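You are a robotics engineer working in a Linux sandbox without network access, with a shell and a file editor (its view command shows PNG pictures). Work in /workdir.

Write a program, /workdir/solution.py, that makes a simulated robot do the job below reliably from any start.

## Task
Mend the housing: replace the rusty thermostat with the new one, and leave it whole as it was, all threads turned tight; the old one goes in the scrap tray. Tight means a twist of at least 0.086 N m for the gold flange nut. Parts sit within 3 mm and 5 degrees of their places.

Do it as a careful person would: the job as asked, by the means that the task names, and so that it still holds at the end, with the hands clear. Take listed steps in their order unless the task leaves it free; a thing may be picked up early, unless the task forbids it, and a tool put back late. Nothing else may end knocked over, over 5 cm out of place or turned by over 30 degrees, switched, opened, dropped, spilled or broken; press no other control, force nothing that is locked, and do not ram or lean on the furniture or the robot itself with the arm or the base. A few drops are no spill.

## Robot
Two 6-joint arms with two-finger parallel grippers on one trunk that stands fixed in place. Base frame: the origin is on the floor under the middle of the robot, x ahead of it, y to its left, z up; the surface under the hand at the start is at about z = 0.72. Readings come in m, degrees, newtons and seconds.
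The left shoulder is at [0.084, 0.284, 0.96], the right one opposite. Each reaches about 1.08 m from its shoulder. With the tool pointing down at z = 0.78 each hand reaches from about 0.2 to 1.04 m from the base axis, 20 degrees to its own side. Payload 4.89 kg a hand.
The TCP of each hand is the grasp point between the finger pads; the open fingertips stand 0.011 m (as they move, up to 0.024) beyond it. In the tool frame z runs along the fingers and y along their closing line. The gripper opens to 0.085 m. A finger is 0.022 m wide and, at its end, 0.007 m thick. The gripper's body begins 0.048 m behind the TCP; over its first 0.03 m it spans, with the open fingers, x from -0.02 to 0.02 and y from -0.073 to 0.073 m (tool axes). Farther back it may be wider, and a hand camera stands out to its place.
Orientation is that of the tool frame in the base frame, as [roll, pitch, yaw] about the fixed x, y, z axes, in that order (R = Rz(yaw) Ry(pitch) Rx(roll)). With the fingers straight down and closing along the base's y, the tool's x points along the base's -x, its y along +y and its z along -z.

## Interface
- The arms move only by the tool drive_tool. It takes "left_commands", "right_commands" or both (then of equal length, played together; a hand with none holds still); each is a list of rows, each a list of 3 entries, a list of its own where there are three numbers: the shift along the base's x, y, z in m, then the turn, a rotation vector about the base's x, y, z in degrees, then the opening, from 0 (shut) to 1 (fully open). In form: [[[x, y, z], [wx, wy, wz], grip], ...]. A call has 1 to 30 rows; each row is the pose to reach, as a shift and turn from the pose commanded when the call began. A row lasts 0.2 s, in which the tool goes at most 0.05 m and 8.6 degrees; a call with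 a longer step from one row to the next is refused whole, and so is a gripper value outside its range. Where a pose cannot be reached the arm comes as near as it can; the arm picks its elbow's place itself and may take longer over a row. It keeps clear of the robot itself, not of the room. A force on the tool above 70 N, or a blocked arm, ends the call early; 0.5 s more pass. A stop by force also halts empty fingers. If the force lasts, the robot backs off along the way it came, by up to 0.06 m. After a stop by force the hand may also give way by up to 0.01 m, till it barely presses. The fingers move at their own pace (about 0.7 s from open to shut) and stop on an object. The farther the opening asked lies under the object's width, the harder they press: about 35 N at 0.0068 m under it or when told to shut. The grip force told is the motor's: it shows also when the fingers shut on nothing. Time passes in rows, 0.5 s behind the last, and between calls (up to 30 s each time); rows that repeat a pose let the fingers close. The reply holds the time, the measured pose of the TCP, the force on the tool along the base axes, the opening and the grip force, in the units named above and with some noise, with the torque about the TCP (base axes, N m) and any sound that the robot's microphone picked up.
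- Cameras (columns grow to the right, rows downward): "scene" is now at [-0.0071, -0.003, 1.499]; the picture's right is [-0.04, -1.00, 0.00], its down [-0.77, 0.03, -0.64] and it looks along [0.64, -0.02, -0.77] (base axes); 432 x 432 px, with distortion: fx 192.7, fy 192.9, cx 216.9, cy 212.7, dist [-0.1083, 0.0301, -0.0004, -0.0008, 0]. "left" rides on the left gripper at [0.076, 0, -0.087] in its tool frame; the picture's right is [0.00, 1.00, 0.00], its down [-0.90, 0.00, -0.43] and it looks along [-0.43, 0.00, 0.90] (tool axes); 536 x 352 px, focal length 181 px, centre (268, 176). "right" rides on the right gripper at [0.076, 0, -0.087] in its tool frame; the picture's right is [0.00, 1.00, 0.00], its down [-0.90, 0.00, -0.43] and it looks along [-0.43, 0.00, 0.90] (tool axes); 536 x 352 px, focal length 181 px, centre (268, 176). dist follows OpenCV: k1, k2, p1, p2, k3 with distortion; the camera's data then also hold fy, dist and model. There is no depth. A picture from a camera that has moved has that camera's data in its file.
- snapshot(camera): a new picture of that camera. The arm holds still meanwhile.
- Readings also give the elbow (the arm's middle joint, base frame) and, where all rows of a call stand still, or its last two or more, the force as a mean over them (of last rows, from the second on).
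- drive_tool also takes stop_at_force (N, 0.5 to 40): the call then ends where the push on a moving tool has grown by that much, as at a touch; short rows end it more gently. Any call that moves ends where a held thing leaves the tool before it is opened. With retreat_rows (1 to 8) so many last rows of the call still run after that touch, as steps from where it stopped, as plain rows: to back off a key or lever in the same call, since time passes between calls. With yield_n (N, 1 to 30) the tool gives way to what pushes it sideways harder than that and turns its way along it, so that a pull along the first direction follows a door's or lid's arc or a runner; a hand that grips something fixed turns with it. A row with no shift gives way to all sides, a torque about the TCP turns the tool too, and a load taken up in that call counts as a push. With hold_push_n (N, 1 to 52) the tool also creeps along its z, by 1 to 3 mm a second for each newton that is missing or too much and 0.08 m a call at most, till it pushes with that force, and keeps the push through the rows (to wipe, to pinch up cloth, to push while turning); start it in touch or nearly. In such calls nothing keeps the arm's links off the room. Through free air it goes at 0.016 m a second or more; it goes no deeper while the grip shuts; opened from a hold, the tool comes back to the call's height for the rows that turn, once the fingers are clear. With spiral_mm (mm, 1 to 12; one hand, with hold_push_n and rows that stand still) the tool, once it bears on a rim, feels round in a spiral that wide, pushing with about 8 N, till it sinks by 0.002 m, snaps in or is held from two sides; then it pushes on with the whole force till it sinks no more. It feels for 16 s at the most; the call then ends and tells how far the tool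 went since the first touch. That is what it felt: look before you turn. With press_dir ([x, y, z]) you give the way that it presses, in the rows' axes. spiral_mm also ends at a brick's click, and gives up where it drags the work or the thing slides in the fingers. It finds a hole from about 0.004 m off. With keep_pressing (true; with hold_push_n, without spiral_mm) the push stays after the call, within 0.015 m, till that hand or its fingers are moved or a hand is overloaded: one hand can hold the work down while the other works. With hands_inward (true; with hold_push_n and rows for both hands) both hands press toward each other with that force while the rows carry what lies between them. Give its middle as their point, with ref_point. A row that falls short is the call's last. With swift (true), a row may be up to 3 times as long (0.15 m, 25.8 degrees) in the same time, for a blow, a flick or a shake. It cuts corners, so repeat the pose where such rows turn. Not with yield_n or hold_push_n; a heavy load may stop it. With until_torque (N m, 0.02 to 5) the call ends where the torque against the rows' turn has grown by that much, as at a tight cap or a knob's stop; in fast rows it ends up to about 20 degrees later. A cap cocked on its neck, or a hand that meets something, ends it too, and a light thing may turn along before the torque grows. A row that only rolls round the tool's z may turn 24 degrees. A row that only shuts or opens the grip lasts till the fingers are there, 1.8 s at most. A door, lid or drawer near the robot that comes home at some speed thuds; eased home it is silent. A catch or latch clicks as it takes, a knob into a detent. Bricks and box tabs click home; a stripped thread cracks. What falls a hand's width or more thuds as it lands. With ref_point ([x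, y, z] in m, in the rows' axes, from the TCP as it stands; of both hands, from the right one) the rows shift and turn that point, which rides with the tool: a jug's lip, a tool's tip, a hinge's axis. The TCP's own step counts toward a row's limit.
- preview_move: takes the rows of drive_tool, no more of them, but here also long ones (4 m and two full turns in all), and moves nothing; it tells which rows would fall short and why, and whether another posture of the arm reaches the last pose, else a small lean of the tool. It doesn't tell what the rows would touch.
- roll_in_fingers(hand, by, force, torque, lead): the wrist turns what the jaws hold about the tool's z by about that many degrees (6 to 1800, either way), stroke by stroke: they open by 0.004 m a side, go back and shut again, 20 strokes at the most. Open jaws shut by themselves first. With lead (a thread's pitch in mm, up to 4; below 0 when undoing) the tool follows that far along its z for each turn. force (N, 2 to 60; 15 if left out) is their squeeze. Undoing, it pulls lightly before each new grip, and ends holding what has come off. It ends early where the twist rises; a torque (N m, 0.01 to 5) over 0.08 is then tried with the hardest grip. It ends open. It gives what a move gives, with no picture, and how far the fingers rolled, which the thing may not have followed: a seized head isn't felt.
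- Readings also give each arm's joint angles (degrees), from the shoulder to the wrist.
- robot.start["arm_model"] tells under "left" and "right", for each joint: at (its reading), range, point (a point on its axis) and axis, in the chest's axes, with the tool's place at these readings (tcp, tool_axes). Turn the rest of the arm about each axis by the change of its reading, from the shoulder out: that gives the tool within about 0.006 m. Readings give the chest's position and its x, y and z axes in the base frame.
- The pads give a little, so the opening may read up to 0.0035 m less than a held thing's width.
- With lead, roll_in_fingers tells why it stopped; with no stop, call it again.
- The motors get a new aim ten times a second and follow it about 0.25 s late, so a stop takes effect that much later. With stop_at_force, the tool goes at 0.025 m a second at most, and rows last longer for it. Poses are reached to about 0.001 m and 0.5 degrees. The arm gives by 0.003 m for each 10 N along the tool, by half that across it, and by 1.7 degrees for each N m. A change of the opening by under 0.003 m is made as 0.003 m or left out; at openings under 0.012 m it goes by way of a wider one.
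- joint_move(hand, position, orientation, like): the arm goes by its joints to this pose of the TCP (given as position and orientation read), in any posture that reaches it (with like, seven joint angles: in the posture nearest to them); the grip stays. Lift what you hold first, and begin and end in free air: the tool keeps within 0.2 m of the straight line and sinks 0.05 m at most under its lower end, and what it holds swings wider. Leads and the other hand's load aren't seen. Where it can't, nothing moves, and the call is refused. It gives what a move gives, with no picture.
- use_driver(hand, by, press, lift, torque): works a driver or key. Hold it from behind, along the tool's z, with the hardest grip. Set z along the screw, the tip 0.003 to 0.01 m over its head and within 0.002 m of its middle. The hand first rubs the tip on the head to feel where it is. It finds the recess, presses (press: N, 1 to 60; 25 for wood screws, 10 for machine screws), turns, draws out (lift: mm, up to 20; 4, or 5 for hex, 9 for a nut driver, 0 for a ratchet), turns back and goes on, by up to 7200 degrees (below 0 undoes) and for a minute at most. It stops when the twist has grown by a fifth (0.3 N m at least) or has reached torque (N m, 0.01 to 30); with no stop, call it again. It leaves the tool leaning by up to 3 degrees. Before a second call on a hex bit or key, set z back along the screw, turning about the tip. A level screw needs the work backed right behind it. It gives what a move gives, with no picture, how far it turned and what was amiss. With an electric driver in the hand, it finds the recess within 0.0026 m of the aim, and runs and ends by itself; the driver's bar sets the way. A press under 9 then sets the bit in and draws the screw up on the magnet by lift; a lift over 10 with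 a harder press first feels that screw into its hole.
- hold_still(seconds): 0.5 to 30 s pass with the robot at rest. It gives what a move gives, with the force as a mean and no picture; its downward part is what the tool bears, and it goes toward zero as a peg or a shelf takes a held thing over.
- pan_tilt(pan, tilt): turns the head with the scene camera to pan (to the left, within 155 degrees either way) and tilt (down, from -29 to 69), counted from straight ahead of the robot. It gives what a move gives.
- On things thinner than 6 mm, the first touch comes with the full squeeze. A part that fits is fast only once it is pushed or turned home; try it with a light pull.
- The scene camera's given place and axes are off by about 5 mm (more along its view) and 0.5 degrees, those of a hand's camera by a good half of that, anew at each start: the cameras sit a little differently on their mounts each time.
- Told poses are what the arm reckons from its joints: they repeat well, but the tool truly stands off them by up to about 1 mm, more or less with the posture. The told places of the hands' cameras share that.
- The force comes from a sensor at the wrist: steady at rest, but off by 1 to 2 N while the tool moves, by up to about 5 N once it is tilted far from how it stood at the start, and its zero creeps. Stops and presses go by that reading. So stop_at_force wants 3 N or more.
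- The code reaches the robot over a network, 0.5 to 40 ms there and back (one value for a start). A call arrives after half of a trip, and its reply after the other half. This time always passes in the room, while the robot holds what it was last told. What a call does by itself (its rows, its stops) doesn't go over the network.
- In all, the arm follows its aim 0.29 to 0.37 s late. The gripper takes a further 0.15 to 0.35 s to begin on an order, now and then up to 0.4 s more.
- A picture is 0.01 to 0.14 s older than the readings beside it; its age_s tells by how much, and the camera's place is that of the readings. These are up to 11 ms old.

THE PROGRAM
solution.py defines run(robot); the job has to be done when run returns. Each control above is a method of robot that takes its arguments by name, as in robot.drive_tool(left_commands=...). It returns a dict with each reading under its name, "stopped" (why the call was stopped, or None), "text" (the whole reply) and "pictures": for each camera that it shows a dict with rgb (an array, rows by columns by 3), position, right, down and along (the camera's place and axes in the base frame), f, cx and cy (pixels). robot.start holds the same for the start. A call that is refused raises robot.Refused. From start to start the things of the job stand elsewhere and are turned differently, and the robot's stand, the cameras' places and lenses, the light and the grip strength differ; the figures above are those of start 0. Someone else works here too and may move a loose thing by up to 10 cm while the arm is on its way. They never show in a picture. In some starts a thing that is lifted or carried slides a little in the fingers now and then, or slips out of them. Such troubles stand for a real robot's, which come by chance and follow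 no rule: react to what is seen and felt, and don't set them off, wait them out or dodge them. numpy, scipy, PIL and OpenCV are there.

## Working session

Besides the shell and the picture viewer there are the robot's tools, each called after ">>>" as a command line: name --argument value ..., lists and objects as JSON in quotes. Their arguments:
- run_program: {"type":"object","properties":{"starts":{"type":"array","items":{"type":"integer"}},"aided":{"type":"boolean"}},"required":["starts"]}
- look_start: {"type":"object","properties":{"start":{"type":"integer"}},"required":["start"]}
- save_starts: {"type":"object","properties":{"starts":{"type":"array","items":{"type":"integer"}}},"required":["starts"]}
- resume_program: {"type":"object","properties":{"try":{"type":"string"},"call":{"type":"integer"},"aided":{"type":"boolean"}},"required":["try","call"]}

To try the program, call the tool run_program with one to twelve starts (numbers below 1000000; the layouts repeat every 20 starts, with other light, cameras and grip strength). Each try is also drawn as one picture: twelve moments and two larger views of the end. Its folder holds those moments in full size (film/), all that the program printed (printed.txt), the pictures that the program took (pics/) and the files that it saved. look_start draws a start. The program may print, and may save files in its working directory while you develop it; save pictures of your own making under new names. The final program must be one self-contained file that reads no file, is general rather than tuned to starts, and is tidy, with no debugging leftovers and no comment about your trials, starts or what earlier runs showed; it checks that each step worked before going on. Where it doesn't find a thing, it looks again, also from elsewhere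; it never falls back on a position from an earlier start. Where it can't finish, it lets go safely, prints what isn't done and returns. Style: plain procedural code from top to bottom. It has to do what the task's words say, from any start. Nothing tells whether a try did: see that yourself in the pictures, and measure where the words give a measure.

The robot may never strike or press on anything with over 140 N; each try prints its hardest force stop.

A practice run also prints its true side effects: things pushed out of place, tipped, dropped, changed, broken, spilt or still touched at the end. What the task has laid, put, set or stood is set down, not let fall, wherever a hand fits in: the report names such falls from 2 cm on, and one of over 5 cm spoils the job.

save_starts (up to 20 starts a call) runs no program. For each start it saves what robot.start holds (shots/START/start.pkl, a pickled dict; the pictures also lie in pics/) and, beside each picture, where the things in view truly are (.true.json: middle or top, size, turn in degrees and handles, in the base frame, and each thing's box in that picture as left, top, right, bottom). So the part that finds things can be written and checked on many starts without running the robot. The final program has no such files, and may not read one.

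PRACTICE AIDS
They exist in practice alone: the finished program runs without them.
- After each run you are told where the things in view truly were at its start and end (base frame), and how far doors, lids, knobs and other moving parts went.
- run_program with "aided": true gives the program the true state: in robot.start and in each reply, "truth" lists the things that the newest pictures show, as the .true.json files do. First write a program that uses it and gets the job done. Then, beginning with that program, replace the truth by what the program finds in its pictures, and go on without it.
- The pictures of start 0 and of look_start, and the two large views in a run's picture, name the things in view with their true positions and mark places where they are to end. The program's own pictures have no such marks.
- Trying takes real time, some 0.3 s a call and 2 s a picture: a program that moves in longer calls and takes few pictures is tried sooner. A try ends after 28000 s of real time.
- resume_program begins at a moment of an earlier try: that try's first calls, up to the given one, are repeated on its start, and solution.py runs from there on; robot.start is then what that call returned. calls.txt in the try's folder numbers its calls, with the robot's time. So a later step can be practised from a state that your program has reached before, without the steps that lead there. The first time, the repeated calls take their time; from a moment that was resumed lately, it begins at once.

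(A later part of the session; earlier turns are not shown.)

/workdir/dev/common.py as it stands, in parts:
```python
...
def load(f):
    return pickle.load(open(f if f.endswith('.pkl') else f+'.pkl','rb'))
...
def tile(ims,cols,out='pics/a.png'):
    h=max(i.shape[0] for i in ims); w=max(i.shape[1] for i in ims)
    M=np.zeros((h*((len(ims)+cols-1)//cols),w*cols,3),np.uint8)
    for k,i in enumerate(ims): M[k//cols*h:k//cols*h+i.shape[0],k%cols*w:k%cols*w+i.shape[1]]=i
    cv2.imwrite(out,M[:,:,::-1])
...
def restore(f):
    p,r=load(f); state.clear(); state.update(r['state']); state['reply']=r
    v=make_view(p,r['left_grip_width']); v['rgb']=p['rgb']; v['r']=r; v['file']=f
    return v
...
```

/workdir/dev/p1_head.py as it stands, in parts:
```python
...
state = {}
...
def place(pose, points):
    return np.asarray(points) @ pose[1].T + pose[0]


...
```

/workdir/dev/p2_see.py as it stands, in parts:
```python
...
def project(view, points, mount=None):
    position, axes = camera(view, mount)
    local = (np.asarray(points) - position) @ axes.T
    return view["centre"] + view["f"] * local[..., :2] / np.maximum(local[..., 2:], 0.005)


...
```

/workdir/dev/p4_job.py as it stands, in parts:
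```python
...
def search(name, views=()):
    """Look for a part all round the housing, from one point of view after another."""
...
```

>>> run_program --starts '[25,26,27,28,29,30,31,32,33,34,35,36]' --aided true

```text
start 25: the program ran to its end; ended at 272 s after 142 calls; force stops 0; side effects: none; picture: runs/013_start25/film.png
truly, at the start (base frame, m): new thermostat middle [0.546, 0.08, 0.745], turned 113.0 degrees; coolant outlet middle [0.739, 0.077, 0.809], turned -135.0 degrees; gold flange nut middle [0.774, 0.112, 0.799], turned -135.0 degrees; gold flange nut middle [0.704, 0.042, 0.799], turned -135.0 degrees; scrap tray top [0.516, -0.149, 0.724], turned -139.0 degrees; scrap tray middle [0.516, -0.149, 0.735], turned -139.0 degrees; piston middle [0.762, 0.27, 0.733], turned 135.0 degrees; inner pad middle [0.815, 0.322, 0.728], turned -45.0 degrees; leaflet middle [0.865, -0.229, 0.853], turned -135.0 degrees; dust boot middle [0.841, 0.186, 0.728], turned 135.0 degrees; outer pad middle [0.903, 0.234, 0.728], turned -43.0 degrees
truly, at the end (base frame, m): new thermostat middle [0.546, 0.08, 0.745], turned 113.0 degrees; coolant outlet middle [0.644, 0.189, 0.745], turned -146.0 degrees; gold flange nut middle [0.83, 0.266, 0.725], turned -18.0 degrees; gold flange nut middle [0.664, 0.007, 0.725], turned -4.0 degrees; rusty thermostat middle [0.739, 0.077, 0.773], turned -135.0 degrees; scrap tray top [0.516, -0.149, 0.724], turned -139.0 degrees; piston middle [0.762, 0.27, 0.733], turned 135.0 degrees; dust boot middle [0.843, 0.187, 0.728], turned 130.0 degrees; inner pad middle [0.815, 0.322, 0.728], turned -45.0 degrees; outer pad middle [0.903, 0.234, 0.728], turned -43.0 degrees; grease tub middle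 [0.955, 0.137, 0.732], turned -135.0 degrees; green box inner wall middle [0.943, 0.309, 0.721], turned to -0.0 degrees (shut 90.0, open 0.0)
truly, parts that move: green box inner wall turns from 90 (shut) to 0 (open) degrees: -0 at the start, -0 to -0 on the way, -0 at the end; green box wall top turns from 90 (shut) to 0 (open) degrees: -0 at the start, -0 to -0 on the way, -0 at the end; green box front wall turns from 90 (shut) to 0 (open) degrees: -0 at the start, -0 to -0 on the way, -0 at the end; green box right front ear turns from 90 (shut) to 0 (open) degrees: -0 at the start, -0 to -0 on the way, -0 at the end; green box left front ear turns from 90 (shut) to 0 (open) degrees: -0 at the start, -0 to -0 on the way, -0 at the end; green box left side turns from 90 (shut) to 0 (open) degrees: 0 at the start, 0 to 0 on the way, 0 at the end
t 272.3 calls 142 pics 34

start 26: the program ran to its end; ended at 271 s after 142 calls; force stops 0; side effects: none; picture: runs/013_start26/film.png
truly, at the start (base frame, m): new thermostat middle [0.51, 0.042, 0.745], turned -105.0 degrees; coolant outlet middle [0.668, 0.077, 0.809], turned -135.0 degrees; gold flange nut middle [0.704, 0.112, 0.799], turned -135.0 degrees; gold flange nut middle [0.633, 0.042, 0.799], turned -135.0 degrees; scrap tray top [0.459, -0.18, 0.724], turned -129.0 degrees; leaflet middle [0.738, -0.238, 0.853], turned -151.0 degrees; scrap tray middle [0.459, -0.18, 0.735], turned -129.0 degrees; piston middle [0.692, 0.27, 0.733], turned 135.0 degrees; inner pad middle [0.744, 0.322, 0.728], turned -45.0 degrees; dust boot middle [0.77, 0.186, 0.728], turned 135.0 degrees; green box left front ear middle [0.82, 0.435, 0.721], turned to -0.0 degrees (shut 90.0, open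 0.0); outer pad middle [0.832, 0.234, 0.728], turned -43.0 degrees; green box inner wall middle [0.872, 0.309, 0.721], turned to -0.0 degrees (shut 90.0, open 0.0); green box wall top middle [0.891, 0.328, 0.721], turned to -0.0 degrees (shut 90.0, open 0.0); green box front wall middle [0.91, 0.348, 0.721], turned to -0.0 degrees (shut 90.0, open 0.0)
truly, at the end (base frame, m): new thermostat middle [0.51, 0.042, 0.745], turned -105.0 degrees; coolant outlet middle [0.668, 0.077, 0.809], turned -135.0 degrees; gold flange nut middle [0.711, 0.201, 0.725], turned -55.0 degrees; gold flange nut middle [0.598, 0.007, 0.725], turned -15.0 degrees; rusty thermostat middle [0.668, 0.077, 0.773], turned -135.0 degrees; scrap tray top [0.459, -0.18, 0.724], turned -129.0 degrees; dust boot middle [0.77, 0.186, 0.728], turned 135.0 degrees; piston middle [0.692, 0.27, 0.733], turned 135.0 degrees; grease tub middle [0.884, 0.137, 0.732], turned -135.0 degrees; outer pad middle [0.832, 0.234, 0.728], turned -43.0 degrees; leaflet middle [0.738, -0.238, 0.853], turned -151.0 degrees; inner pad middle [0.744, 0.322, 0.728], turned -45.0 degrees; green box inner wall middle [0.872, 0.309, 0.721], turned to -0.0 degrees (shut 90.0, open 0.0); scrap tray middle [0.459, -0.18, 0.735], turned -129.0 degrees; green box wall top middle [0.891, 0.328, 0.721], turned to -0.0 degrees (shut 90.0, open 0.0)
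truly, parts that move: green box left front ear turns from 90 (shut) to 0 (open) degrees: -0 at the start, -0 to -0 on the way, -0 at the end; green box inner wall turns from 90 (shut) to 0 (open) degrees: -0 at the start, -0 to -0 on the way, -0 at the end; green box wall top turns from 90 (shut) to 0 (open) degrees: -0 at the start, -0 to -0 on the way, -0 at the end; green box front wall turns from 90 (shut) to 0 (open) degrees: -0 at the start, -0 to -0 on the way, -0 at the end; green box right front ear turns from 90 (shut) to 0 (open) degrees: -0 at the start, -0 to -0 on the way, -0 at the end
t 270.7 calls 142 pics 34

start 27: the program ran to its end; ended at 270 s after 146 calls; force stops 0; side effects: none; picture: runs/013_start27/film.png
truly, at the start (base frame, m): new thermostat middle [0.612, 0.231, 0.745], turned 59.0 degrees; coolant outlet middle [0.668, 0.148, 0.809], turned -135.0 degrees; gold flange nut middle [0.704, 0.183, 0.799], turned -135.0 degrees; gold flange nut middle [0.633, 0.112, 0.799], turned -135.0 degrees; scrap tray top [0.492, -0.038, 0.724], turned -177.0 degrees; piston middle [0.692, 0.341, 0.733], turned 135.0 degrees; scrap tray middle [0.492, -0.038, 0.735], turned -177.0 degrees; inner pad middle [0.744, 0.393, 0.728], turned -45.0 degrees; leaflet middle [0.824, -0.064, 0.853], turned -134.0 degrees; dust boot middle [0.77, 0.257, 0.728], turned 135.0 degrees; outer pad middle [0.832, 0.305, 0.728], turned -43.0 degrees; green box left front ear middle [0.82, 0.506, 0.721], turned to -0.0 degrees (shut 90.0, open 0.0)
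truly, at the end (base frame, m): new thermostat middle [0.612, 0.232, 0.745], turned 59.0 degrees; coolant outlet middle [0.502, 0.197, 0.745], turned -94.0 degrees; gold flange nut middle [0.742, 0.233, 0.725], turned -6.0 degrees; gold flange nut middle [0.603, 0.083, 0.725], turned -4.0 degrees; rusty thermostat middle [0.668, 0.148, 0.773], turned -135.0 degrees; scrap tray top [0.492, -0.038, 0.724], turned -177.0 degrees; scrap tray middle [0.492, -0.038, 0.735], turned -177.0 degrees; piston middle [0.692, 0.341, 0.733], turned 135.0 degrees; dust boot middle [0.771, 0.258, 0.728], turned 134.0 degrees; inner pad middle [0.744, 0.393, 0.728], turned -45.0 degrees; outer pad middle [0.832, 0.305, 0.728], turned -43.0 degrees
truly, parts that move: green box left front ear turns from 90 (shut) to 0 (open) degrees: -0 at the start, -0 to -0 on the way, -0 at the end; green box inner wall turns from 90 (shut) to 0 (open) degrees: -0 at the start, -0 to -0 on the way, -0 at the end; green box wall top turns from 90 (shut) to 0 (open) degrees: -0 at the start, -0 to -0 on the way, -0 at the end; green box front wall turns from 90 (shut) to 0 (open) degrees: -0 at the start, -0 to -0 on the way, -0 at the end; green box right front ear turns from 90 (shut) to 0 (open) degrees: -0 at the start, -0 to -0 on the way, -0 at the end
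t 270.3 calls 146 pics 34

start 28: the program ran to its end; ended at 367 s after 223 calls; force stops 0; side effects: none; picture: runs/013_start28/film.png
truly, at the start (base frame, m): new thermostat middle [0.606, -0.033, 0.745], turned -147.0 degrees; coolant outlet middle [0.668, 0.077, 0.809], turned -135.0 degrees; gold flange nut middle [0.704, 0.112, 0.799], turned -135.0 degrees; gold flange nut middle [0.633, 0.042, 0.799], turned -135.0 degrees; scrap tray top [0.429, -0.064, 0.724], turned -176.0 degrees; piston middle [0.692, 0.27, 0.733], turned 135.0 degrees; scrap tray middle [0.429, -0.064, 0.735], turned -176.0 degrees; inner pad middle [0.744, 0.322, 0.728], turned -45.0 degrees; dust boot middle [0.77, 0.186, 0.728], turned 135.0 degrees; leaflet middle [0.829, -0.251, 0.853], turned -133.0 degrees; outer pad middle [0.832, 0.234, 0.728], turned -43.0 degrees; green box left front ear middle [0.82, 0.435, 0.721], turned to -0.0 degrees (shut 90.0, open 0.0)
truly, at the end (base frame, m): new thermostat middle [0.639, -0.051, 0.743], turned -168.0 degrees; coolant outlet middle [0.601, 0.119, 0.753], turned -136.0 degrees; gold flange nut middle [0.58, 0.261, 0.727], turned 112.0 degrees; gold flange nut middle [0.565, 0.086, 0.743], turned 104.0 degrees; rusty thermostat middle [0.482, 0.033, 0.743], turned -137.0 degrees; scrap tray top [0.429, -0.064, 0.724], turned -176.0 degrees; piston middle [0.692, 0.27, 0.733], turned 135.0 degrees; dust boot middle [0.77, 0.186, 0.728], turned 135.0 degrees; inner pad middle [0.744, 0.322, 0.728], turned -45.0 degrees; scrap tray middle [0.429, -0.064, 0.735], turned -176.0 degrees; outer pad middle [0.832, 0.234, 0.728], turned -43.0 degrees; grease tub middle [0.884, 0.137, 0.732], turned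 -135.0 degrees; green box inner wall middle [0.872, 0.309, 0.721], turned to -0.0 degrees (shut 90.0, open 0.0)
truly, parts that move: green box left front ear turns from 90 (shut) to 0 (open) degrees: -0 at the start, -0 to -0 on the way, -0 at the end; green box inner wall turns from 90 (shut) to 0 (open) degrees: -0 at the start, -0 to -0 on the way, -0 at the end; green box wall top turns from 90 (shut) to 0 (open) degrees: -0 at the start, -0 to -0 on the way, -0 at the end; green box front wall turns from 90 (shut) to 0 (open) degrees: -0 at the start, -0 to -0 on the way, -0 at the end; green box right front ear turns from 90 (shut) to 0 (open) degrees: -0 at the start, -0 to -0 on the way, -0 at the end; green box left side turns from 90 (shut) to 0 (open) degrees: 0 at the start, 0 to 0 on the way, 0 at the end
t 366.6 calls 223 pics 59

start 29: the program ran to its end; ended at 270 s after 142 calls; force stops 0; side effects: none; picture: runs/013_start29/film.png
truly, at the start (base frame, m): new thermostat middle [0.581, -0.012, 0.745], turned -62.0 degrees; coolant outlet middle [0.704, 0.112, 0.809], turned -135.0 degrees; gold flange nut middle [0.739, 0.148, 0.799], turned -135.0 degrees; gold flange nut middle [0.668, 0.077, 0.799], turned -135.0 degrees; scrap tray top [0.467, -0.102, 0.724], turned -145.0 degrees; scrap tray middle [0.467, -0.102, 0.735], turned -145.0 degrees; piston middle [0.727, 0.305, 0.733], turned 135.0 degrees; leaflet middle [0.8, -0.076, 0.853], turned -128.0 degrees; inner pad middle [0.779, 0.358, 0.728], turned -45.0 degrees; dust boot middle [0.805, 0.221, 0.728], turned 135.0 degrees
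truly, at the end (base frame, m): new thermostat middle [0.581, -0.012, 0.745], turned -62.0 degrees; coolant outlet middle [0.589, 0.198, 0.749], turned -134.0 degrees; gold flange nut middle [0.693, 0.193, 0.728], turned 84.0 degrees; gold flange nut middle [0.612, 0.077, 0.725], turned -2.0 degrees; rusty thermostat middle [0.704, 0.112, 0.773], turned -135.0 degrees; scrap tray top [0.467, -0.102, 0.724], turned -145.0 degrees; piston middle [0.727, 0.305, 0.733], turned 135.0 degrees; dust boot middle [0.805, 0.221, 0.728], turned 135.0 degrees; inner pad middle [0.779, 0.358, 0.728], turned -45.0 degrees; leaflet middle [0.8, -0.076, 0.853], turned -128.0 degrees; outer pad middle [0.868, 0.269, 0.728], turned -43.0 degrees; scrap tray middle [0.467, -0.102, 0.735], turned -145.0 degrees; grease tub middle [0.919, 0.173, 0.732], turned -135.0 degrees
truly, parts that move: green box inner wall turns from 90 (shut) to 0 (open) degrees: -0 at the start, -0 to -0 on the way, -0 at the end; green box wall top turns from 90 (shut) to 0 (open) degrees: -0 at the start, -0 to -0 on the way, -0 at the end; green box front wall turns from 90 (shut) to 0 (open) degrees: -0 at the start, -0 to -0 on the way, -0 at the end; green box right front ear turns from 90 (shut) to 0 (open) degrees: -0 at the start, -0 to -0 on the way, -0 at the end; green box left front ear turns from 90 (shut) to 0 (open) degrees: -0 at the start, -0 to -0 on the way, -0 at the end
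t 270.2 calls 142 pics 34

start 30: the program ran to its end; ended at 271 s after 142 calls; force stops 0; side effects: none; picture: runs/013_start30/film.png
truly, at the start (base frame, m): new thermostat middle [0.543, 0.139, 0.745], turned 21.0 degrees; coolant outlet middle [0.633, 0.042, 0.809], turned -135.0 degrees; gold flange nut middle [0.668, 0.077, 0.799], turned -135.0 degrees; gold flange nut middle [0.598, 0.006, 0.799], turned -135.0 degrees; scrap tray top [0.431, -0.133, 0.724], turned -24.0 degrees; inner pad middle [0.708, 0.287, 0.728], turned -45.0 degrees; piston middle [0.656, 0.235, 0.733], turned 135.0 degrees; leaflet middle [0.769, -0.165, 0.853], turned -135.0 degrees; green box left front ear middle [0.785, 0.4, 0.721], turned to -0.0 degrees (shut 90.0, open 0.0); outer pad middle [0.797, 0.199, 0.728], turned -43.0 degrees; dust boot middle [0.735, 0.151, 0.728], turned 135.0 degrees; green box inner wall middle [0.837, 0.274, 0.721], turned to -0.0 degrees (shut 90.0, open 0.0); green box wall top middle [0.856, 0.293, 0.721], turned to -0.0 degrees (shut 90.0, open 0.0); green box front wall middle [0.875, 0.312, 0.721], turned to -0.0 degrees (shut 90.0, open 0.0); green box left side middle [0.857, 0.472, 0.721], turned to 0.0 degrees (shut 90.0, open 0.0); scrap tray middle [0.431, -0.133, 0.735], turned -24.0 degrees
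truly, at the end (base frame, m): new thermostat middle [0.543, 0.139, 0.745], turned 21.0 degrees; coolant outlet middle [0.633, 0.041, 0.809], turned -135.0 degrees; gold flange nut middle [0.666, 0.146, 0.727], turned 7.0 degrees; gold flange nut middle [0.565, -0.026, 0.725], turned -15.0 degrees; rusty thermostat middle [0.633, 0.042, 0.773], turned -135.0 degrees; scrap tray top [0.431, -0.133, 0.724], turned -24.0 degrees; leaflet middle [0.769, -0.165, 0.853], turned -135.0 degrees; dust boot middle [0.735, 0.151, 0.728], turned 135.0 degrees; piston middle [0.656, 0.235, 0.733], turned 135.0 degrees; grease tub middle [0.849, 0.102, 0.732], turned -135.0 degrees; outer pad middle [0.797, 0.199, 0.728], turned -43.0 degrees; inner pad middle [0.708, 0.287, 0.728], turned -45.0 degrees; scrap tray middle [0.431, -0.133, 0.735], turned -24.0 degrees; green box inner wall middle [0.837, 0.274, 0.721], turned to -0.0 degrees (shut 90.0, open 0.0); green box wall top middle [0.856, 0.293, 0.721], turned to -0.0 degrees (shut 90.0, open 0.0)
truly, parts that move: green box left front ear turns from 90 (shut) to 0 (open) degrees: -0 at the start, -0 to -0 on the way, -0 at the end; green box inner wall turns from 90 (shut) to 0 (open) degrees: -0 at the start, -0 to -0 on the way, -0 at the end; green box wall top turns from 90 (shut) to 0 (open) degrees: -0 at the start, -0 to -0 on the way, -0 at the end; green box front wall turns from 90 (shut) to 0 (open) degrees: -0 at the start, -0 to -0 on the way, -0 at the end; green box left side turns from 90 (shut) to 0 (open) degrees: 0 at the start, 0 to 0 on the way, 0 at the end; green box right front ear turns from 90 (shut) to 0 (open) degrees: -0 at the start, -0 to -0 on the way, -0 at the end
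t 271.3 calls 142 pics 34

start 31: the program ran to its end; ended at 371 s after 215 calls; force stops 0; side effects: none; picture: runs/013_start31/film.png
truly, at the start (base frame, m): new thermostat middle [0.577, -0.127, 0.745], turned -158.0 degrees; coolant outlet middle [0.668, 0.006, 0.809], turned -135.0 degrees; gold flange nut middle [0.704, 0.042, 0.799], turned -135.0 degrees; gold flange nut middle [0.633, -0.029, 0.799], turned -135.0 degrees; scrap tray top [0.444, -0.025, 0.724], turned -132.0 degrees; leaflet middle [0.796, -0.224, 0.853], turned -120.0 degrees; piston middle [0.692, 0.199, 0.733], turned 135.0 degrees; inner pad middle [0.744, 0.252, 0.728], turned -45.0 degrees; dust boot middle [0.77, 0.115, 0.728], turned 135.0 degrees
truly, at the end (base frame, m): new thermostat middle [0.607, -0.083, 0.745], turned 165.0 degrees; coolant outlet middle [0.598, 0.073, 0.749], turned -134.0 degrees; gold flange nut middle [0.711, 0.073, 0.731], turned -8.0 degrees; gold flange nut middle [0.567, -0.043, 0.725], turned -13.0 degrees; rusty thermostat middle [0.538, -0.015, 0.746], turned -130.0 degrees; scrap tray top [0.44, -0.027, 0.724], turned -133.0 degrees; piston middle [0.692, 0.199, 0.733], turned 135.0 degrees; dust boot middle [0.77, 0.115, 0.728], turned 135.0 degrees; scrap tray middle [0.44, -0.027, 0.735], turned -133.0 degrees; inner pad middle [0.744, 0.252, 0.728], turned -45.0 degrees; outer pad middle [0.832, 0.163, 0.728], turned -43.0 degrees; grease tub middle [0.884, 0.066, 0.732], turned -135.0 degrees; leaflet middle [0.796, -0.224, 0.853], turned -120.0 degrees; green box inner wall middle [0.872, 0.238, 0.721], turned to -0.0 degrees (shut 90.0, open 0.0)
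truly, parts that move: green box inner wall turns from 90 (shut) to 0 (open) degrees: -0 at the start, -0 to -0 on the way, -0 at the end; green box wall top turns from 90 (shut) to 0 (open) degrees: -0 at the start, -0 to -0 on the way, -0 at the end; green box front wall turns from 90 (shut) to 0 (open) degrees: -0 at the start, -0 to -0 on the way, -0 at the end; green box right front ear turns from 90 (shut) to 0 (open) degrees: -0 at the start, -0 to -0 on the way, -0 at the end; green box left front ear turns from 90 (shut) to 0 (open) degrees: -0 at the start, -0 to -0 on the way, -0 at the end
t 371.2 calls 215 pics 60

start 32: the program ran to its end; ended at 368 s after 215 calls; force stops 0; side effects: ts old was dropped, not set down; picture: runs/013_start32/film.png
truly, at the start (base frame, m): new thermostat middle [0.659, -0.006, 0.745], turned 84.0 degrees; coolant outlet middle [0.739, 0.148, 0.809], turned -135.0 degrees; gold flange nut middle [0.774, 0.183, 0.799], turned -135.0 degrees; gold flange nut middle [0.704, 0.112, 0.799], turned -135.0 degrees; scrap tray top [0.542, -0.117, 0.724], turned -142.0 degrees; scrap tray middle [0.542, -0.117, 0.735], turned -142.0 degrees; piston middle [0.762, 0.341, 0.733], turned 135.0 degrees; leaflet middle [0.864, -0.213, 0.853], turned -129.0 degrees; inner pad middle [0.815, 0.393, 0.728], turned -45.0 degrees; dust boot middle [0.841, 0.257, 0.728], turned 135.0 degrees
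truly, at the end (base frame, m): new thermostat middle [0.658, -0.011, 0.747], turned 74.0 degrees; coolant outlet middle [0.61, 0.268, 0.745], turned -142.0 degrees; gold flange nut middle [0.863, 0.183, 0.725], turned 81.0 degrees; gold flange nut middle [0.619, 0.03, 0.727], turned -65.0 degrees; rusty thermostat middle [0.66, 0.034, 0.745], turned -132.0 degrees; scrap tray top [0.542, -0.117, 0.724], turned -142.0 degrees; piston middle [0.762, 0.341, 0.733], turned 135.0 degrees; dust boot middle [0.841, 0.257, 0.728], turned 135.0 degrees; inner pad middle [0.815, 0.393, 0.728], turned -45.0 degrees; outer pad middle [0.903, 0.305, 0.728], turned -43.0 degrees; grease tub middle [0.955, 0.208, 0.732], turned -135.0 degrees
truly, parts that move: green box inner wall turns from 90 (shut) to 0 (open) degrees: -0 at the start, -0 to -0 on the way, -0 at the end; green box wall top turns from 90 (shut) to 0 (open) degrees: -0 at the start, -0 to -0 on the way, -0 at the end; green box front wall turns from 90 (shut) to 0 (open) degrees: -0 at the start, -0 to -0 on the way, -0 at the end; green box right front ear turns from 90 (shut) to 0 (open) degrees: -0 at the start, -0 to -0 on the way, -0 at the end; green box left front ear turns from 90 (shut) to 0 (open) degrees: -0 at the start, -0 to -0 on the way, -0 at the end; green box right side turns from 90 (shut) to 0 (open) degrees: 0 at the start, 0 to 0 on the way, 0 at the end
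t 368.0 calls 215 pics 60

start 33: the program ran to its end; ended at 387 s after 221 calls; force stops 0; side effects: ts old was dropped, not set down; picture: runs/013_start33/film.png
truly, at the start (base frame, m): new thermostat middle [0.503, 0.147, 0.745], turned 177.0 degrees; coolant outlet middle [0.633, 0.042, 0.809], turned -135.0 degrees; gold flange nut middle [0.668, 0.077, 0.799], turned -135.0 degrees; gold flange nut middle [0.598, 0.006, 0.799], turned -135.0 degrees; scrap tray top [0.444, -0.054, 0.724], turned 102.0 degrees; leaflet middle [0.768, -0.276, 0.853], turned -138.0 degrees; piston middle [0.656, 0.235, 0.733], turned 135.0 degrees; inner pad middle [0.708, 0.287, 0.728], turned -45.0 degrees; dust boot middle [0.735, 0.151, 0.728], turned 135.0 degrees; outer pad middle [0.797, 0.199, 0.728], turned -43.0 degrees; scrap tray middle [0.444, -0.054, 0.735], turned 102.0 degrees
truly, at the end (base frame, m): new thermostat middle [0.528, 0.112, 0.743], turned -156.0 degrees; coolant outlet middle [0.443, -0.168, 0.749], turned -135.0 degrees; gold flange nut middle [0.408, -0.203, 0.739], turned 105.0 degrees; rusty thermostat middle [0.534, -0.018, 0.743], turned -108.0 degrees; scrap tray top [0.444, -0.054, 0.724], turned 102.0 degrees; scrap tray middle [0.444, -0.054, 0.735], turned 102.0 degrees; leaflet middle [0.768, -0.276, 0.853], turned -138.0 degrees
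truly, parts that move: green box inner wall turns from 90 (shut) to 0 (open) degrees: -0 at the start, -0 to -0 on the way, -0 at the end; green box wall top turns from 90 (shut) to 0 (open) degrees: -0 at the start, -0 to -0 on the way, -0 at the end; green box left front ear turns from 90 (shut) to 0 (open) degrees: -0 at the start, -0 to -0 on the way, -0 at the end; green box front wall turns from 90 (shut) to 0 (open) degrees: -0 at the start, -0 to -0 on the way, -0 at the end; green box right front ear turns from 90 (shut) to 0 (open) degrees: -0 at the start, -0 to -0 on the way, -0 at the end
t 386.5 calls 221 pics 59

start 34: the program ran to its end; ended at 365 s after 215 calls; force stops 0; side effects: ts old was dropped, not set down; picture: runs/013_start34/film.png
truly, at the start (base frame, m): new thermostat middle [0.498, 0.154, 0.745], turned 129.0 degrees; coolant outlet middle [0.704, 0.112, 0.809], turned -135.0 degrees; gold flange nut middle [0.739, 0.148, 0.799], turned -135.0 degrees; gold flange nut middle [0.668, 0.077, 0.799], turned -135.0 degrees; scrap tray top [0.501, -0.026, 0.724], turned -116.0 degrees; leaflet middle [0.766, -0.121, 0.853], turned -124.0 degrees; scrap tray middle [0.501, -0.026, 0.735], turned -116.0 degrees; piston middle [0.727, 0.305, 0.733], turned 135.0 degrees; inner pad middle [0.779, 0.358, 0.728], turned -45.0 degrees; dust boot middle [0.805, 0.221, 0.728], turned 135.0 degrees; outer pad middle [0.868, 0.269, 0.728], turned -43.0 degrees
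truly, at the end (base frame, m): new thermostat middle [0.703, 0.113, 0.773], turned -176.0 degrees; coolant outlet middle [0.601, 0.238, 0.749], turned -149.0 degrees; gold flange nut middle [0.783, 0.315, 0.727], turned 74.0 degrees; gold flange nut middle [0.611, 0.05, 0.725], turned -15.0 degrees; rusty thermostat middle [0.575, 0.176, 0.743], turned -170.0 degrees; scrap tray top [0.501, -0.026, 0.724], turned -116.0 degrees; piston middle [0.727, 0.305, 0.733], turned 135.0 degrees; dust boot middle [0.805, 0.221, 0.728], turned 135.0 degrees; inner pad middle [0.779, 0.358, 0.728], turned -45.0 degrees; outer pad middle [0.868, 0.269, 0.728], turned -43.0 degrees; scrap tray middle [0.501, -0.026, 0.735], turned -116.0 degrees; grease tub middle [0.919, 0.173, 0.732], turned -135.0 degrees; green box inner wall middle [0.907, 0.345, 0.721], turned to -0.0 degrees (shut 90.0, open 0.0); leaflet middle [0.766, -0.121, 0.853], turned -124.0 degrees
truly, parts that move: green box inner wall turns from 90 (shut) to 0 (open) degrees: -0 at the start, -0 to -0 on the way, -0 at the end; green box wall top turns from 90 (shut) to 0 (open) degrees: -0 at the start, -0 to -0 on the way, -0 at the end; green box front wall turns from 90 (shut) to 0 (open) degrees: -0 at the start, -0 to -0 on the way, -0 at the end; green box right front ear turns from 90 (shut) to 0 (open) degrees: -0 at the start, -0 to -0 on the way, -0 at the end; green box left front ear turns from 90 (shut) to 0 (open) degrees: -0 at the start, -0 to -0 on the way, -0 at the end; green box left side turns from 90 (shut) to 0 (open) degrees: 0 at the start, 0 to 0 on the way, 0 at the end
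t 365.2 calls 215 pics 60

start 35: the program ran to its end; ended at 265 s after 134 calls; force stops 0; side effects: none; picture: runs/013_start35/film.png
truly, at the start (base frame, m): new thermostat middle [0.597, -0.037, 0.745], turned -82.0 degrees; coolant outlet middle [0.704, 0.042, 0.809], turned -135.0 degrees; gold flange nut middle [0.739, 0.077, 0.799], turned -135.0 degrees; gold flange nut middle [0.668, 0.006, 0.799], turned -135.0 degrees; scrap tray top [0.546, -0.179, 0.724], turned 95.0 degrees; inner pad middle [0.779, 0.287, 0.728], turned -45.0 degrees; piston middle [0.727, 0.235, 0.733], turned 135.0 degrees; scrap tray middle [0.546, -0.179, 0.735], turned 95.0 degrees; green box left front ear middle [0.856, 0.4, 0.721], turned to -0.0 degrees (shut 90.0, open 0.0); dust boot middle [0.805, 0.151, 0.728], turned 135.0 degrees; outer pad middle [0.868, 0.199, 0.728], turned -43.0 degrees; green box inner wall middle [0.907, 0.274, 0.721], turned to -0.0 degrees (shut 90.0, open 0.0); leaflet middle [0.778, -0.271, 0.853], turned -130.0 degrees; green box wall top middle [0.926, 0.293, 0.721], turned to -0.0 degrees (shut 90.0, open 0.0); green box front wall middle [0.946, 0.312, 0.721], turned to -0.0 degrees (shut 90.0, open 0.0); green box left side middle [0.928, 0.472, 0.721], turned to 0.0 degrees (shut 90.0, open 0.0)
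truly, at the end (base frame, m): new thermostat middle [0.597, -0.037, 0.745], turned -82.0 degrees; coolant outlet middle [0.703, 0.041, 0.809], turned -135.0 degrees; gold flange nut middle [0.739, 0.077, 0.807], turned -5.0 degrees; gold flange nut middle [0.668, 0.006, 0.807], turned 7.0 degrees; rusty thermostat middle [0.704, 0.042, 0.773], turned -135.0 degrees; scrap tray top [0.546, -0.179, 0.724], turned 95.0 degrees; dust boot middle [0.805, 0.151, 0.728], turned 135.0 degrees; piston middle [0.727, 0.235, 0.733], turned 135.0 degrees; grease tub middle [0.919, 0.102, 0.732], turned -135.0 degrees; outer pad middle [0.868, 0.199, 0.728], turned -43.0 degrees; leaflet middle [0.778, -0.271, 0.853], turned -130.0 degrees; inner pad middle [0.779, 0.287, 0.728], turned -45.0 degrees; scrap tray middle [0.546, -0.179, 0.735], turned 95.0 degrees; green box inner wall middle [0.907, 0.274, 0.721], turned to -0.0 degrees (shut 90.0, open 0.0); green box wall top middle [0.926, 0.293, 0.721], turned to -0.0 degrees (shut 90.0, open 0.0)
truly, parts that move: green box left front ear turns from 90 (shut) to 0 (open) degrees: -0 at the start, -0 to -0 on the way, -0 at the end; green box inner wall turns from 90 (shut) to 0 (open) degrees: -0 at the start, -0 to -0 on the way, -0 at the end; green box wall top turns from 90 (shut) to 0 (open) degrees: -0 at the start, -0 to -0 on the way, -0 at the end; green box front wall turns from 90 (shut) to 0 (open) degrees: -0 at the start, -0 to -0 on the way, -0 at the end; green box left side turns from 90 (shut) to 0 (open) degrees: 0 at the start, 0 to 0 on the way, 0 at the end; green box right front ear turns from 90 (shut) to 0 (open) degrees: -0 at the start, -0 to -0 on the way, -0 at the end
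t 265.4 calls 134 pics 25

start 36: the program ran to its end; ended at 235 s after 115 calls; force stops 0; side effects: none; picture: runs/013_start36/film.png
truly, at the start (base frame, m): new thermostat middle [0.515, 0.017, 0.745], turned -95.0 degrees; coolant outlet middle [0.668, 0.006, 0.809], turned -135.0 degrees; gold flange nut middle [0.704, 0.042, 0.799], turned -135.0 degrees; gold flange nut middle [0.633, -0.029, 0.799], turned -135.0 degrees; scrap tray top [0.442, -0.109, 0.724], turned 49.0 degrees; leaflet middle [0.728, -0.313, 0.853], turned -127.0 degrees; scrap tray middle [0.442, -0.109, 0.735], turned 49.0 degrees; piston middle [0.692, 0.199, 0.733], turned 135.0 degrees; inner pad middle [0.744, 0.252, 0.728], turned -45.0 degrees; green box left front ear middle [0.82, 0.364, 0.721], turned to -0.0 degrees (shut 90.0, open 0.0); dust boot middle [0.77, 0.115, 0.728], turned 135.0 degrees; outer pad middle [0.832, 0.163, 0.728], turned -43.0 degrees; green box inner wall middle [0.872, 0.238, 0.721], turned to -0.0 degrees (shut 90.0, open 0.0); green box wall top middle [0.891, 0.257, 0.721], turned to -0.0 degrees (shut 90.0, open 0.0); green box front wall middle [0.91, 0.277, 0.721], turned to -0.0 degrees (shut 90.0, open 0.0)
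truly, at the end (base frame, m): new thermostat middle [0.513, 0.017, 0.745], turned -96.0 degrees; coolant outlet middle [0.516, 0.062, 0.745], turned -60.0 degrees; gold flange nut middle [0.736, 0.163, 0.725], turned -15.0 degrees; gold flange nut middle [0.572, -0.082, 0.725], turned -15.0 degrees; rusty thermostat middle [0.668, 0.006, 0.773], turned -135.0 degrees; scrap tray top [0.442, -0.109, 0.724], turned 49.0 degrees; scrap tray middle [0.442, -0.109, 0.735], turned 49.0 degrees; piston middle [0.692, 0.199, 0.733], turned 135.0 degrees; dust boot middle [0.77, 0.115, 0.728], turned 135.0 degrees; inner pad middle [0.744, 0.252, 0.728], turned -45.0 degrees; outer pad middle [0.832, 0.163, 0.728], turned -43.0 degrees
truly, parts that move: green box left front ear turns from 90 (shut) to 0 (open) degrees: -0 at the start, -0 to -0 on the way, -0 at the end; green box inner wall turns from 90 (shut) to 0 (open) degrees: -0 at the start, -0 to -0 on the way, -0 at the end; green box wall top turns from 90 (shut) to 0 (open) degrees: -0 at the start, -0 to -0 on the way, -0 at the end; green box front wall turns from 90 (shut) to 0 (open) degrees: -0 at the start, -0 to -0 on the way, -0 at the end; green box right front ear turns from 90 (shut) to 0 (open) degrees: -0 at the start, -0 to -0 on the way, -0 at the end
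t 235.4 calls 115 pics 22
```

```bash
cd /workdir; grep "LIES\|gave up" runs/013*/log.txt | sed 's/runs.013_//; s/.log.txt: *//; s/LIES//' | sed 's/0\.\([0-9]\{3\}\)[0-9]*/.\1/g; s/  */ /g' | sort -k2,3
```

```text
start25 first nut [-.101 .003 .004 ] tilt 0 yaw -4.0 from [-.130 .005 .105]
start26 first nut [-.099 .001 .004] tilt 0 yaw -15.0 from [-.130 .000 .105]
start27 first nut [-.091 .000 .004] tilt 0 yaw -4.0 from [-.130 -.000 .124]
start28 first nut [-.049 .000 .087 ] tilt 0 yaw 105.0 from [-.050 .000 .125 ]
start29 first nut [-.089 .039 .005 ] tilt 0 yaw -2.0 from [-.113 .067 .125 ]
start30 first nut [-.096 .000 .004] tilt 0 yaw -15.0 from [-.130 -.000 .105]
start31 first nut [-.107 .035 .004] tilt 0 yaw -13.0 from [-.116 .041 .085]
start32 first nut [-.168 .000 .007 ] tilt 96 yaw -65.0 from [-.109 .031 .124]
start33 first nut [-.049 .000 .086] tilt 0 yaw 105.0 from [-.049 -.000 .124]
start34 first nut [-.109 .021 .004] tilt 0 yaw -15.0 from [-.127 .025 .105 ]
start35 first nut [-.049 -.000 .086] tilt 0 yaw 7.0 from [-.083 .047 .125]
start28 new thermostat [-.111 -.069 .023 ] tilt 69 yaw -168.0 from [-.069 -.018 .163]
start31 new thermostat [-.107 -.021 .024] tilt 0 yaw 165.0 from [-.053 -.010 .165]
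start32 new thermostat [-.169 -.055 .027 ] tilt 6 yaw 74.0 from [-.164 -.051 .165]
start33 new thermostat [-.023 .124 .022] tilt 69 yaw -156.0 from [-.002 .018 .164]
start34 new thermostat [-.000 .000 .052] tilt 0 yaw -176.0 from [-0. .000 .164]
start28 old thermostat [-.162 .100 .023 ] tilt 69 yaw -137.0 from [-.135 .032 .164]
start31 old thermostat [-.108 .075 .025] tilt 4 yaw -130.0 from [-.152 .112 .165 ]
start32 old thermostat [-.131 -.016 .027 ] tilt 6 yaw -136.0 from [-.192 -.030 .164]
start33 old thermostat [-.111 .028 .022] tilt 69 yaw -108.0 from [-.184 .057 .164]
start34 old thermostat [-.025 0.12 .025] tilt 94 yaw -158.0 from [-.111 .020 .164]
start26 outlet [-.000 .001 .088] tilt 0 yaw -135.0 from [-.001 .059 .153]
start30 outlet [-.000 .000 .088] tilt 0 yaw -135.0 from [-.041 .036 .153]
start31 outlet [-.003 .096 .028] tilt 0 yaw -134.0 from [-.001 .040 .153]
start32 outlet [-.006 .176 .025 ] tilt 109 yaw -142.0 from [.000 .000 .153]
start28 outlet [-.017 .077 .033 ] tilt 7 yaw -136.0 from [-.008 .034 .151]
start29 outlet [-.020 .141 .029 ] tilt 0 yaw -134.0 from [-.032 .121 .152]
start36 outlet [-.068 .146 .024] tilt 109 yaw -60.0 from [.014 .088 .152]
start27 outlet [-.082 .152 .024] tilt 109 yaw -94.0 from [-.076 .076 .152]
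start33 outlet [-.281 -.013 .028] tilt 0 yaw -135.0 from [-.214 -.010 .153]
start25 outlet [.012 .146 .024 ] tilt 109 yaw -146.0 from [.002 .118 .153]
start34 outlet [.016 .161 .028] tilt 0 yaw -149.0 from [.010 .099 .155]
start25 second nut [.198 .069 .004 ] tilt 0 yaw -18.0 from [.011 .062 .124]
start26 second nut [.117 .058 .004] tilt 0 yaw -55.0 from [.127 .044 .125]
start27 second nut [.112 .008 .004] tilt 0 yaw -6.0 from [.096 .026 .125]
start28 second nut [.068 .192 .007 ] tilt 101 yaw 112.0 from [.049 .059 .125]
start29 second nut [.049 .064 .008 ] tilt 103 yaw 84.0 from [.032 .064 .124]
start30 second nut [.096 .051 .006] tilt 96 yaw 7.0 from [.062 .055 .124]
start31 second nut [.076 .017 .010] tilt 0 yaw -8.0 from [.126 .045 .124]
start32 second nut [ .112 -.062 .005 ] tilt 0 yaw 81.0 from [.031 .059 .124]
start33 second nut [.049 .052 .010] tilt 0 yaw -15.0 from [-.001 .074 .124]
start34 second nut [.199 .086 .006] tilt 101 yaw 74.0 from [.013 .067 .125]
start35 second nut [ .050 -.000 .086] tilt 0 yaw -5.0 from [.050 .059 .124]
start35gave up the outlet is stuck
```

```bash
cd /workdir; cat > dev/cases.py <<'E'
from common import *
import re
def cases(pattern='runs/013_*'):
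    out=[]
    for d in sorted(glob.glob(pattern)):
        L=open(d+'/log.txt').read().split('\n')
        for k,l in enumerate(L):
            m=re.match(r'\s+LIES (\w+ ?\w*) \[(.*?)\] tilt (\d+) yaw (\S+) from',l)
            if not m: continue
            pick=lambda ls:[d+'/'+re.search(r'PIC (v\d+)',x).group(1)+'.pkl' for x in ls if ' PIC ' in x]
            far,near=pick(L[:k])[-4:],pick(L[k:])[:4]
            r=load(far[-1])[1]; H=r['state']['housing']
            c=place(H,np.array(m.group(2).split(),float))
            out.append(dict(run=d[-7:],name=m.group(1).strip(),centre=c,rel=np.array(m.group(2).split(),float),tilt=int(m.group(3)),yaw=float(m.group(4)),far=far,near=near))
    return out
def crop(v,c,half,size=160):
    q=np.round(project(v,c)).astype(int); pad=cv2.copyMakeBorder(v['rgb'],400,400,400,400,cv2.BORDER_CONSTANT); q=np.clip(q,-200,700)
    im=pad[400+q[1]-half:400+q[1]+half,400+q[0]-half:400+q[0]+half]
    return cv2.resize((255*(im/255.)**0.7).astype(np.uint8),(size,size),interpolation=cv2.INTER_CUBIC)
if __name__=='__main__':
    C=cases(); ims=[]
    sel=[c for c in C if c['tilt']>20 and 'nut' not in c['name']]+[c for c in C if c['tilt']>20 and 'nut' in c['name']][:5]
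    for c in sel:
        print(c['run'],c['name'],c['tilt'],c['yaw'])
        for f in c['near']: ims.append(crop(restore(f),c['centre'],{'nut':16,'outlet':70,'thermostat':42}[c['name'].split()[-1]],190))
    tile(ims,8)
E
python3 dev/cases.py
```

```text
start25 outlet 109 -146.0
start27 outlet 109 -94.0
start28 old thermostat 69 -137.0
start28 new thermostat 69 -168.0
start32 outlet 109 -142.0
start33 old thermostat 69 -108.0
start33 new thermostat 69 -156.0
start34 old thermostat 94 -158.0
start36 outlet 109 -60.0
start28 second nut 101 112.0
start29 second nut 103 84.0
start30 second nut 96 7.0
start32 first nut 96 -65.0
start34 second nut 101 74.0
```

View /workdir/pics/a.png

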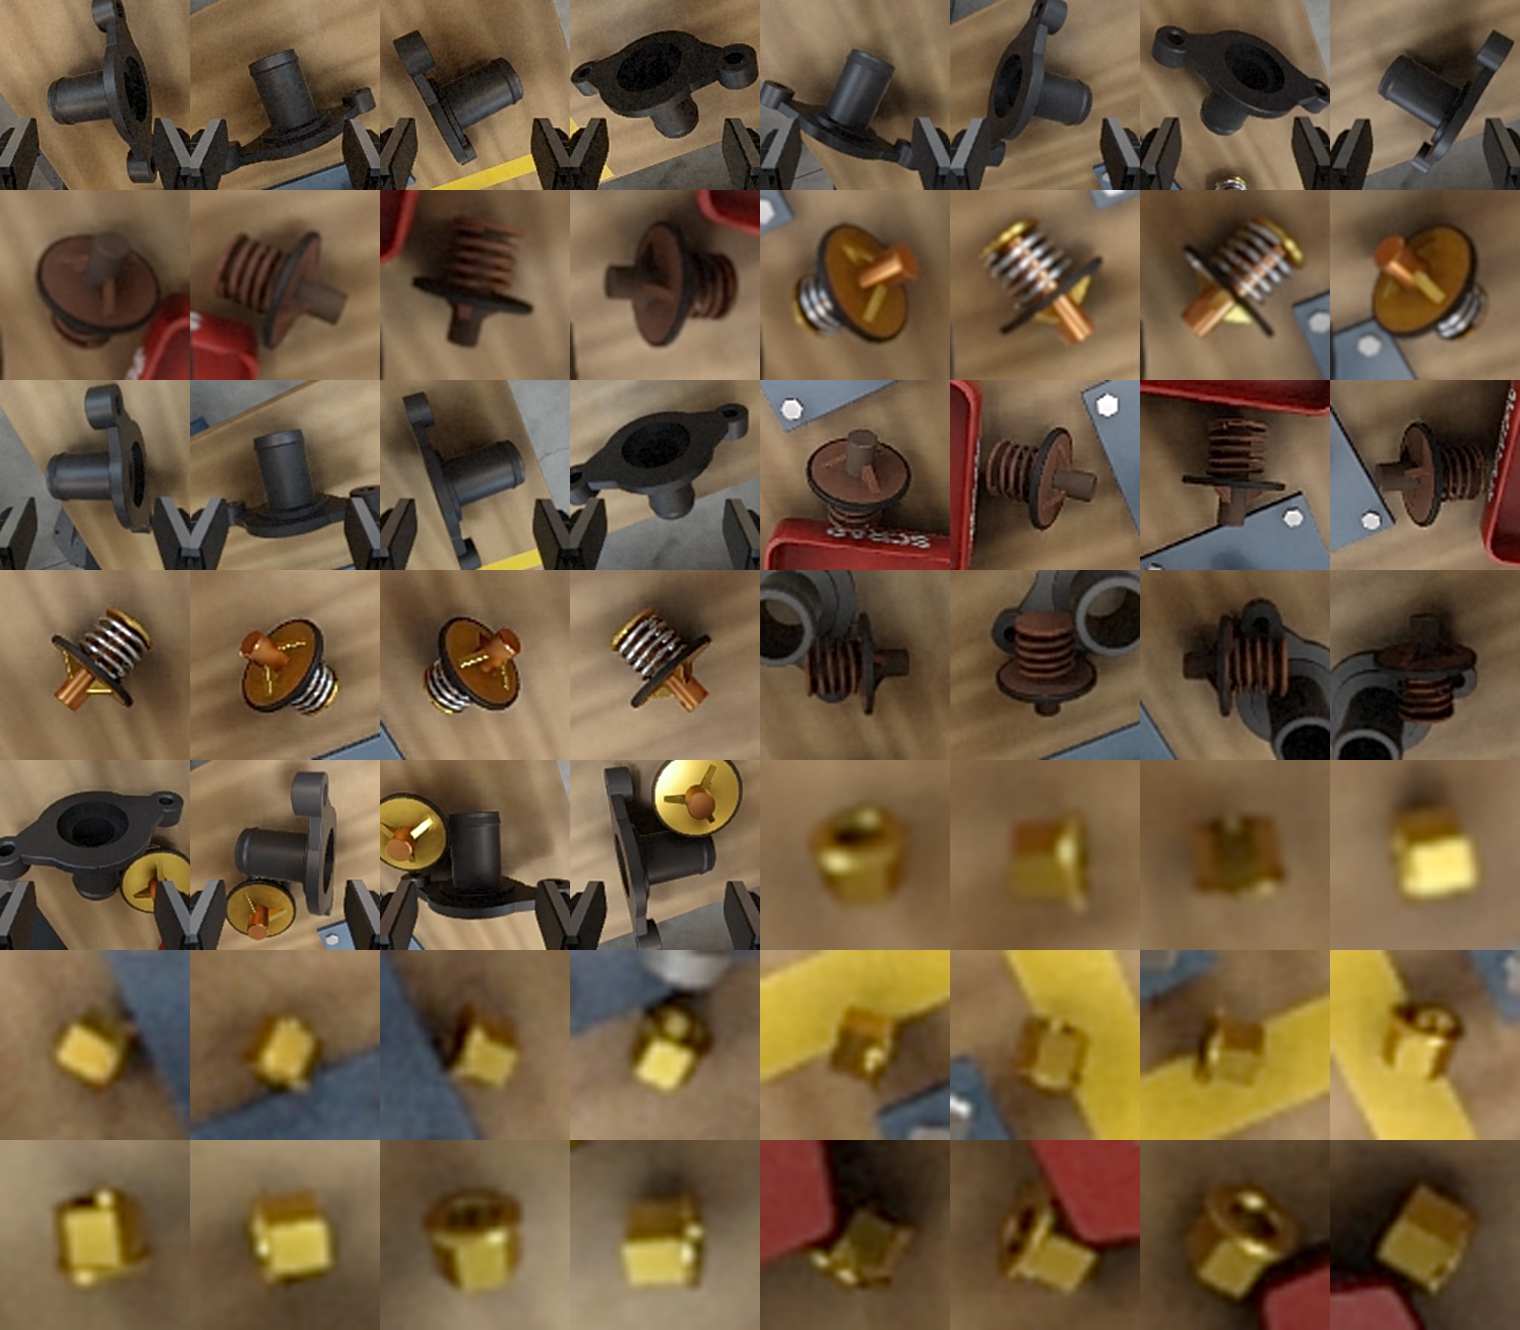

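```bash
cd /workdir; cat > dev/t13.py <<'E'
from cases import *
C=cases(); ims=[]
def mp(v):
    s=cv2.GaussianBlur(v['rgb'].astype(np.float32),(0,0),0.6)/state['wood'].astype(np.float32)
    r,g,b=np.moveaxis(s,2,0)
    return np.log((r+.06)/(g+.06)),np.log((b+.06)/(g+.06))
sel=[('start28','old thermostat',0),('start33','old thermostat',3),('start34','old thermostat',0),('start33','new thermostat',1),('start34','new thermostat',1),('start26','outlet',1),('start30','second nut',0),('start28','first nut',1),('start32','first nut',1)]
for run,name,k in sel:
    c=[c for c in C if c['run']==run and c['name']==name][0]
    v=restore(c['near'][k]); red,blue=mp(v); half={'nut':24,'outlet':70,'thermostat':55}[name.split()[-1]]
    ims.append(crop(v,c['centre'],half,170))
    for m in (v['gold'],v['copper'],v['dark'],v['is wood'],0.5+red*0.8,0.5+blue*0.8,v['is red']):
        w=dict(v); w['rgb']=np.dstack([255*np.clip(m,0,1)**(1/0.7)]*3).astype(np.uint8); ims.append(crop(w,c['centre'],half,170))
tile(ims,8)
E
python3 dev/t13.py; python3 - <<'E'
import pickle,glob
s=pickle.load(open(sorted(glob.glob('/workdir/shots/*/start.pkl'))[0],'rb'))
m=s['arm_model']['left']
print(m if not isinstance(m,dict) else '\n'.join('%s %s'%kv for kv in m.items()))
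E
```

```text
at [-9.88, 15.18, 0.0, 82.96, 98.15, 90.04, -9.87]
range [[-170.0, 170.0], [-95.0, 112.0], [0.0, 0.0], [2.0, 164.0], [-66.0, 273.0], [-170.0, 170.0], [-175.0, 175.0]]
point [[0.06, 0.42, 0.0], [0.0837, 0.284, 0.0], [0.0837, 0.284, 0.0], [0.1709, 0.4322, 0.4102], [0.5532, 0.4988, 0.3546], [0.575, 0.3736, 0.3546], [0.6735, 0.3909, 0.2546]]
axis [[0.0, 0.0, -1.0], [-0.1715, 0.9852, 0.0], [0.0, 0.0, 0.0], [-0.1715, 0.9852, 0.0], [0.1715, -0.9852, 0.0], [0.9852, 0.1715, 0.0001], [0.0, -0.0006, 1.0]]
slides [False, False, False, False, False, False, False]
tcp [0.6735, 0.3909, 0.1126]
tool_axes [[-1.0, -0.0001, 0.0], [-0.0001, 1.0, 0.0006], [0.0, 0.0006, -1.0]]
```

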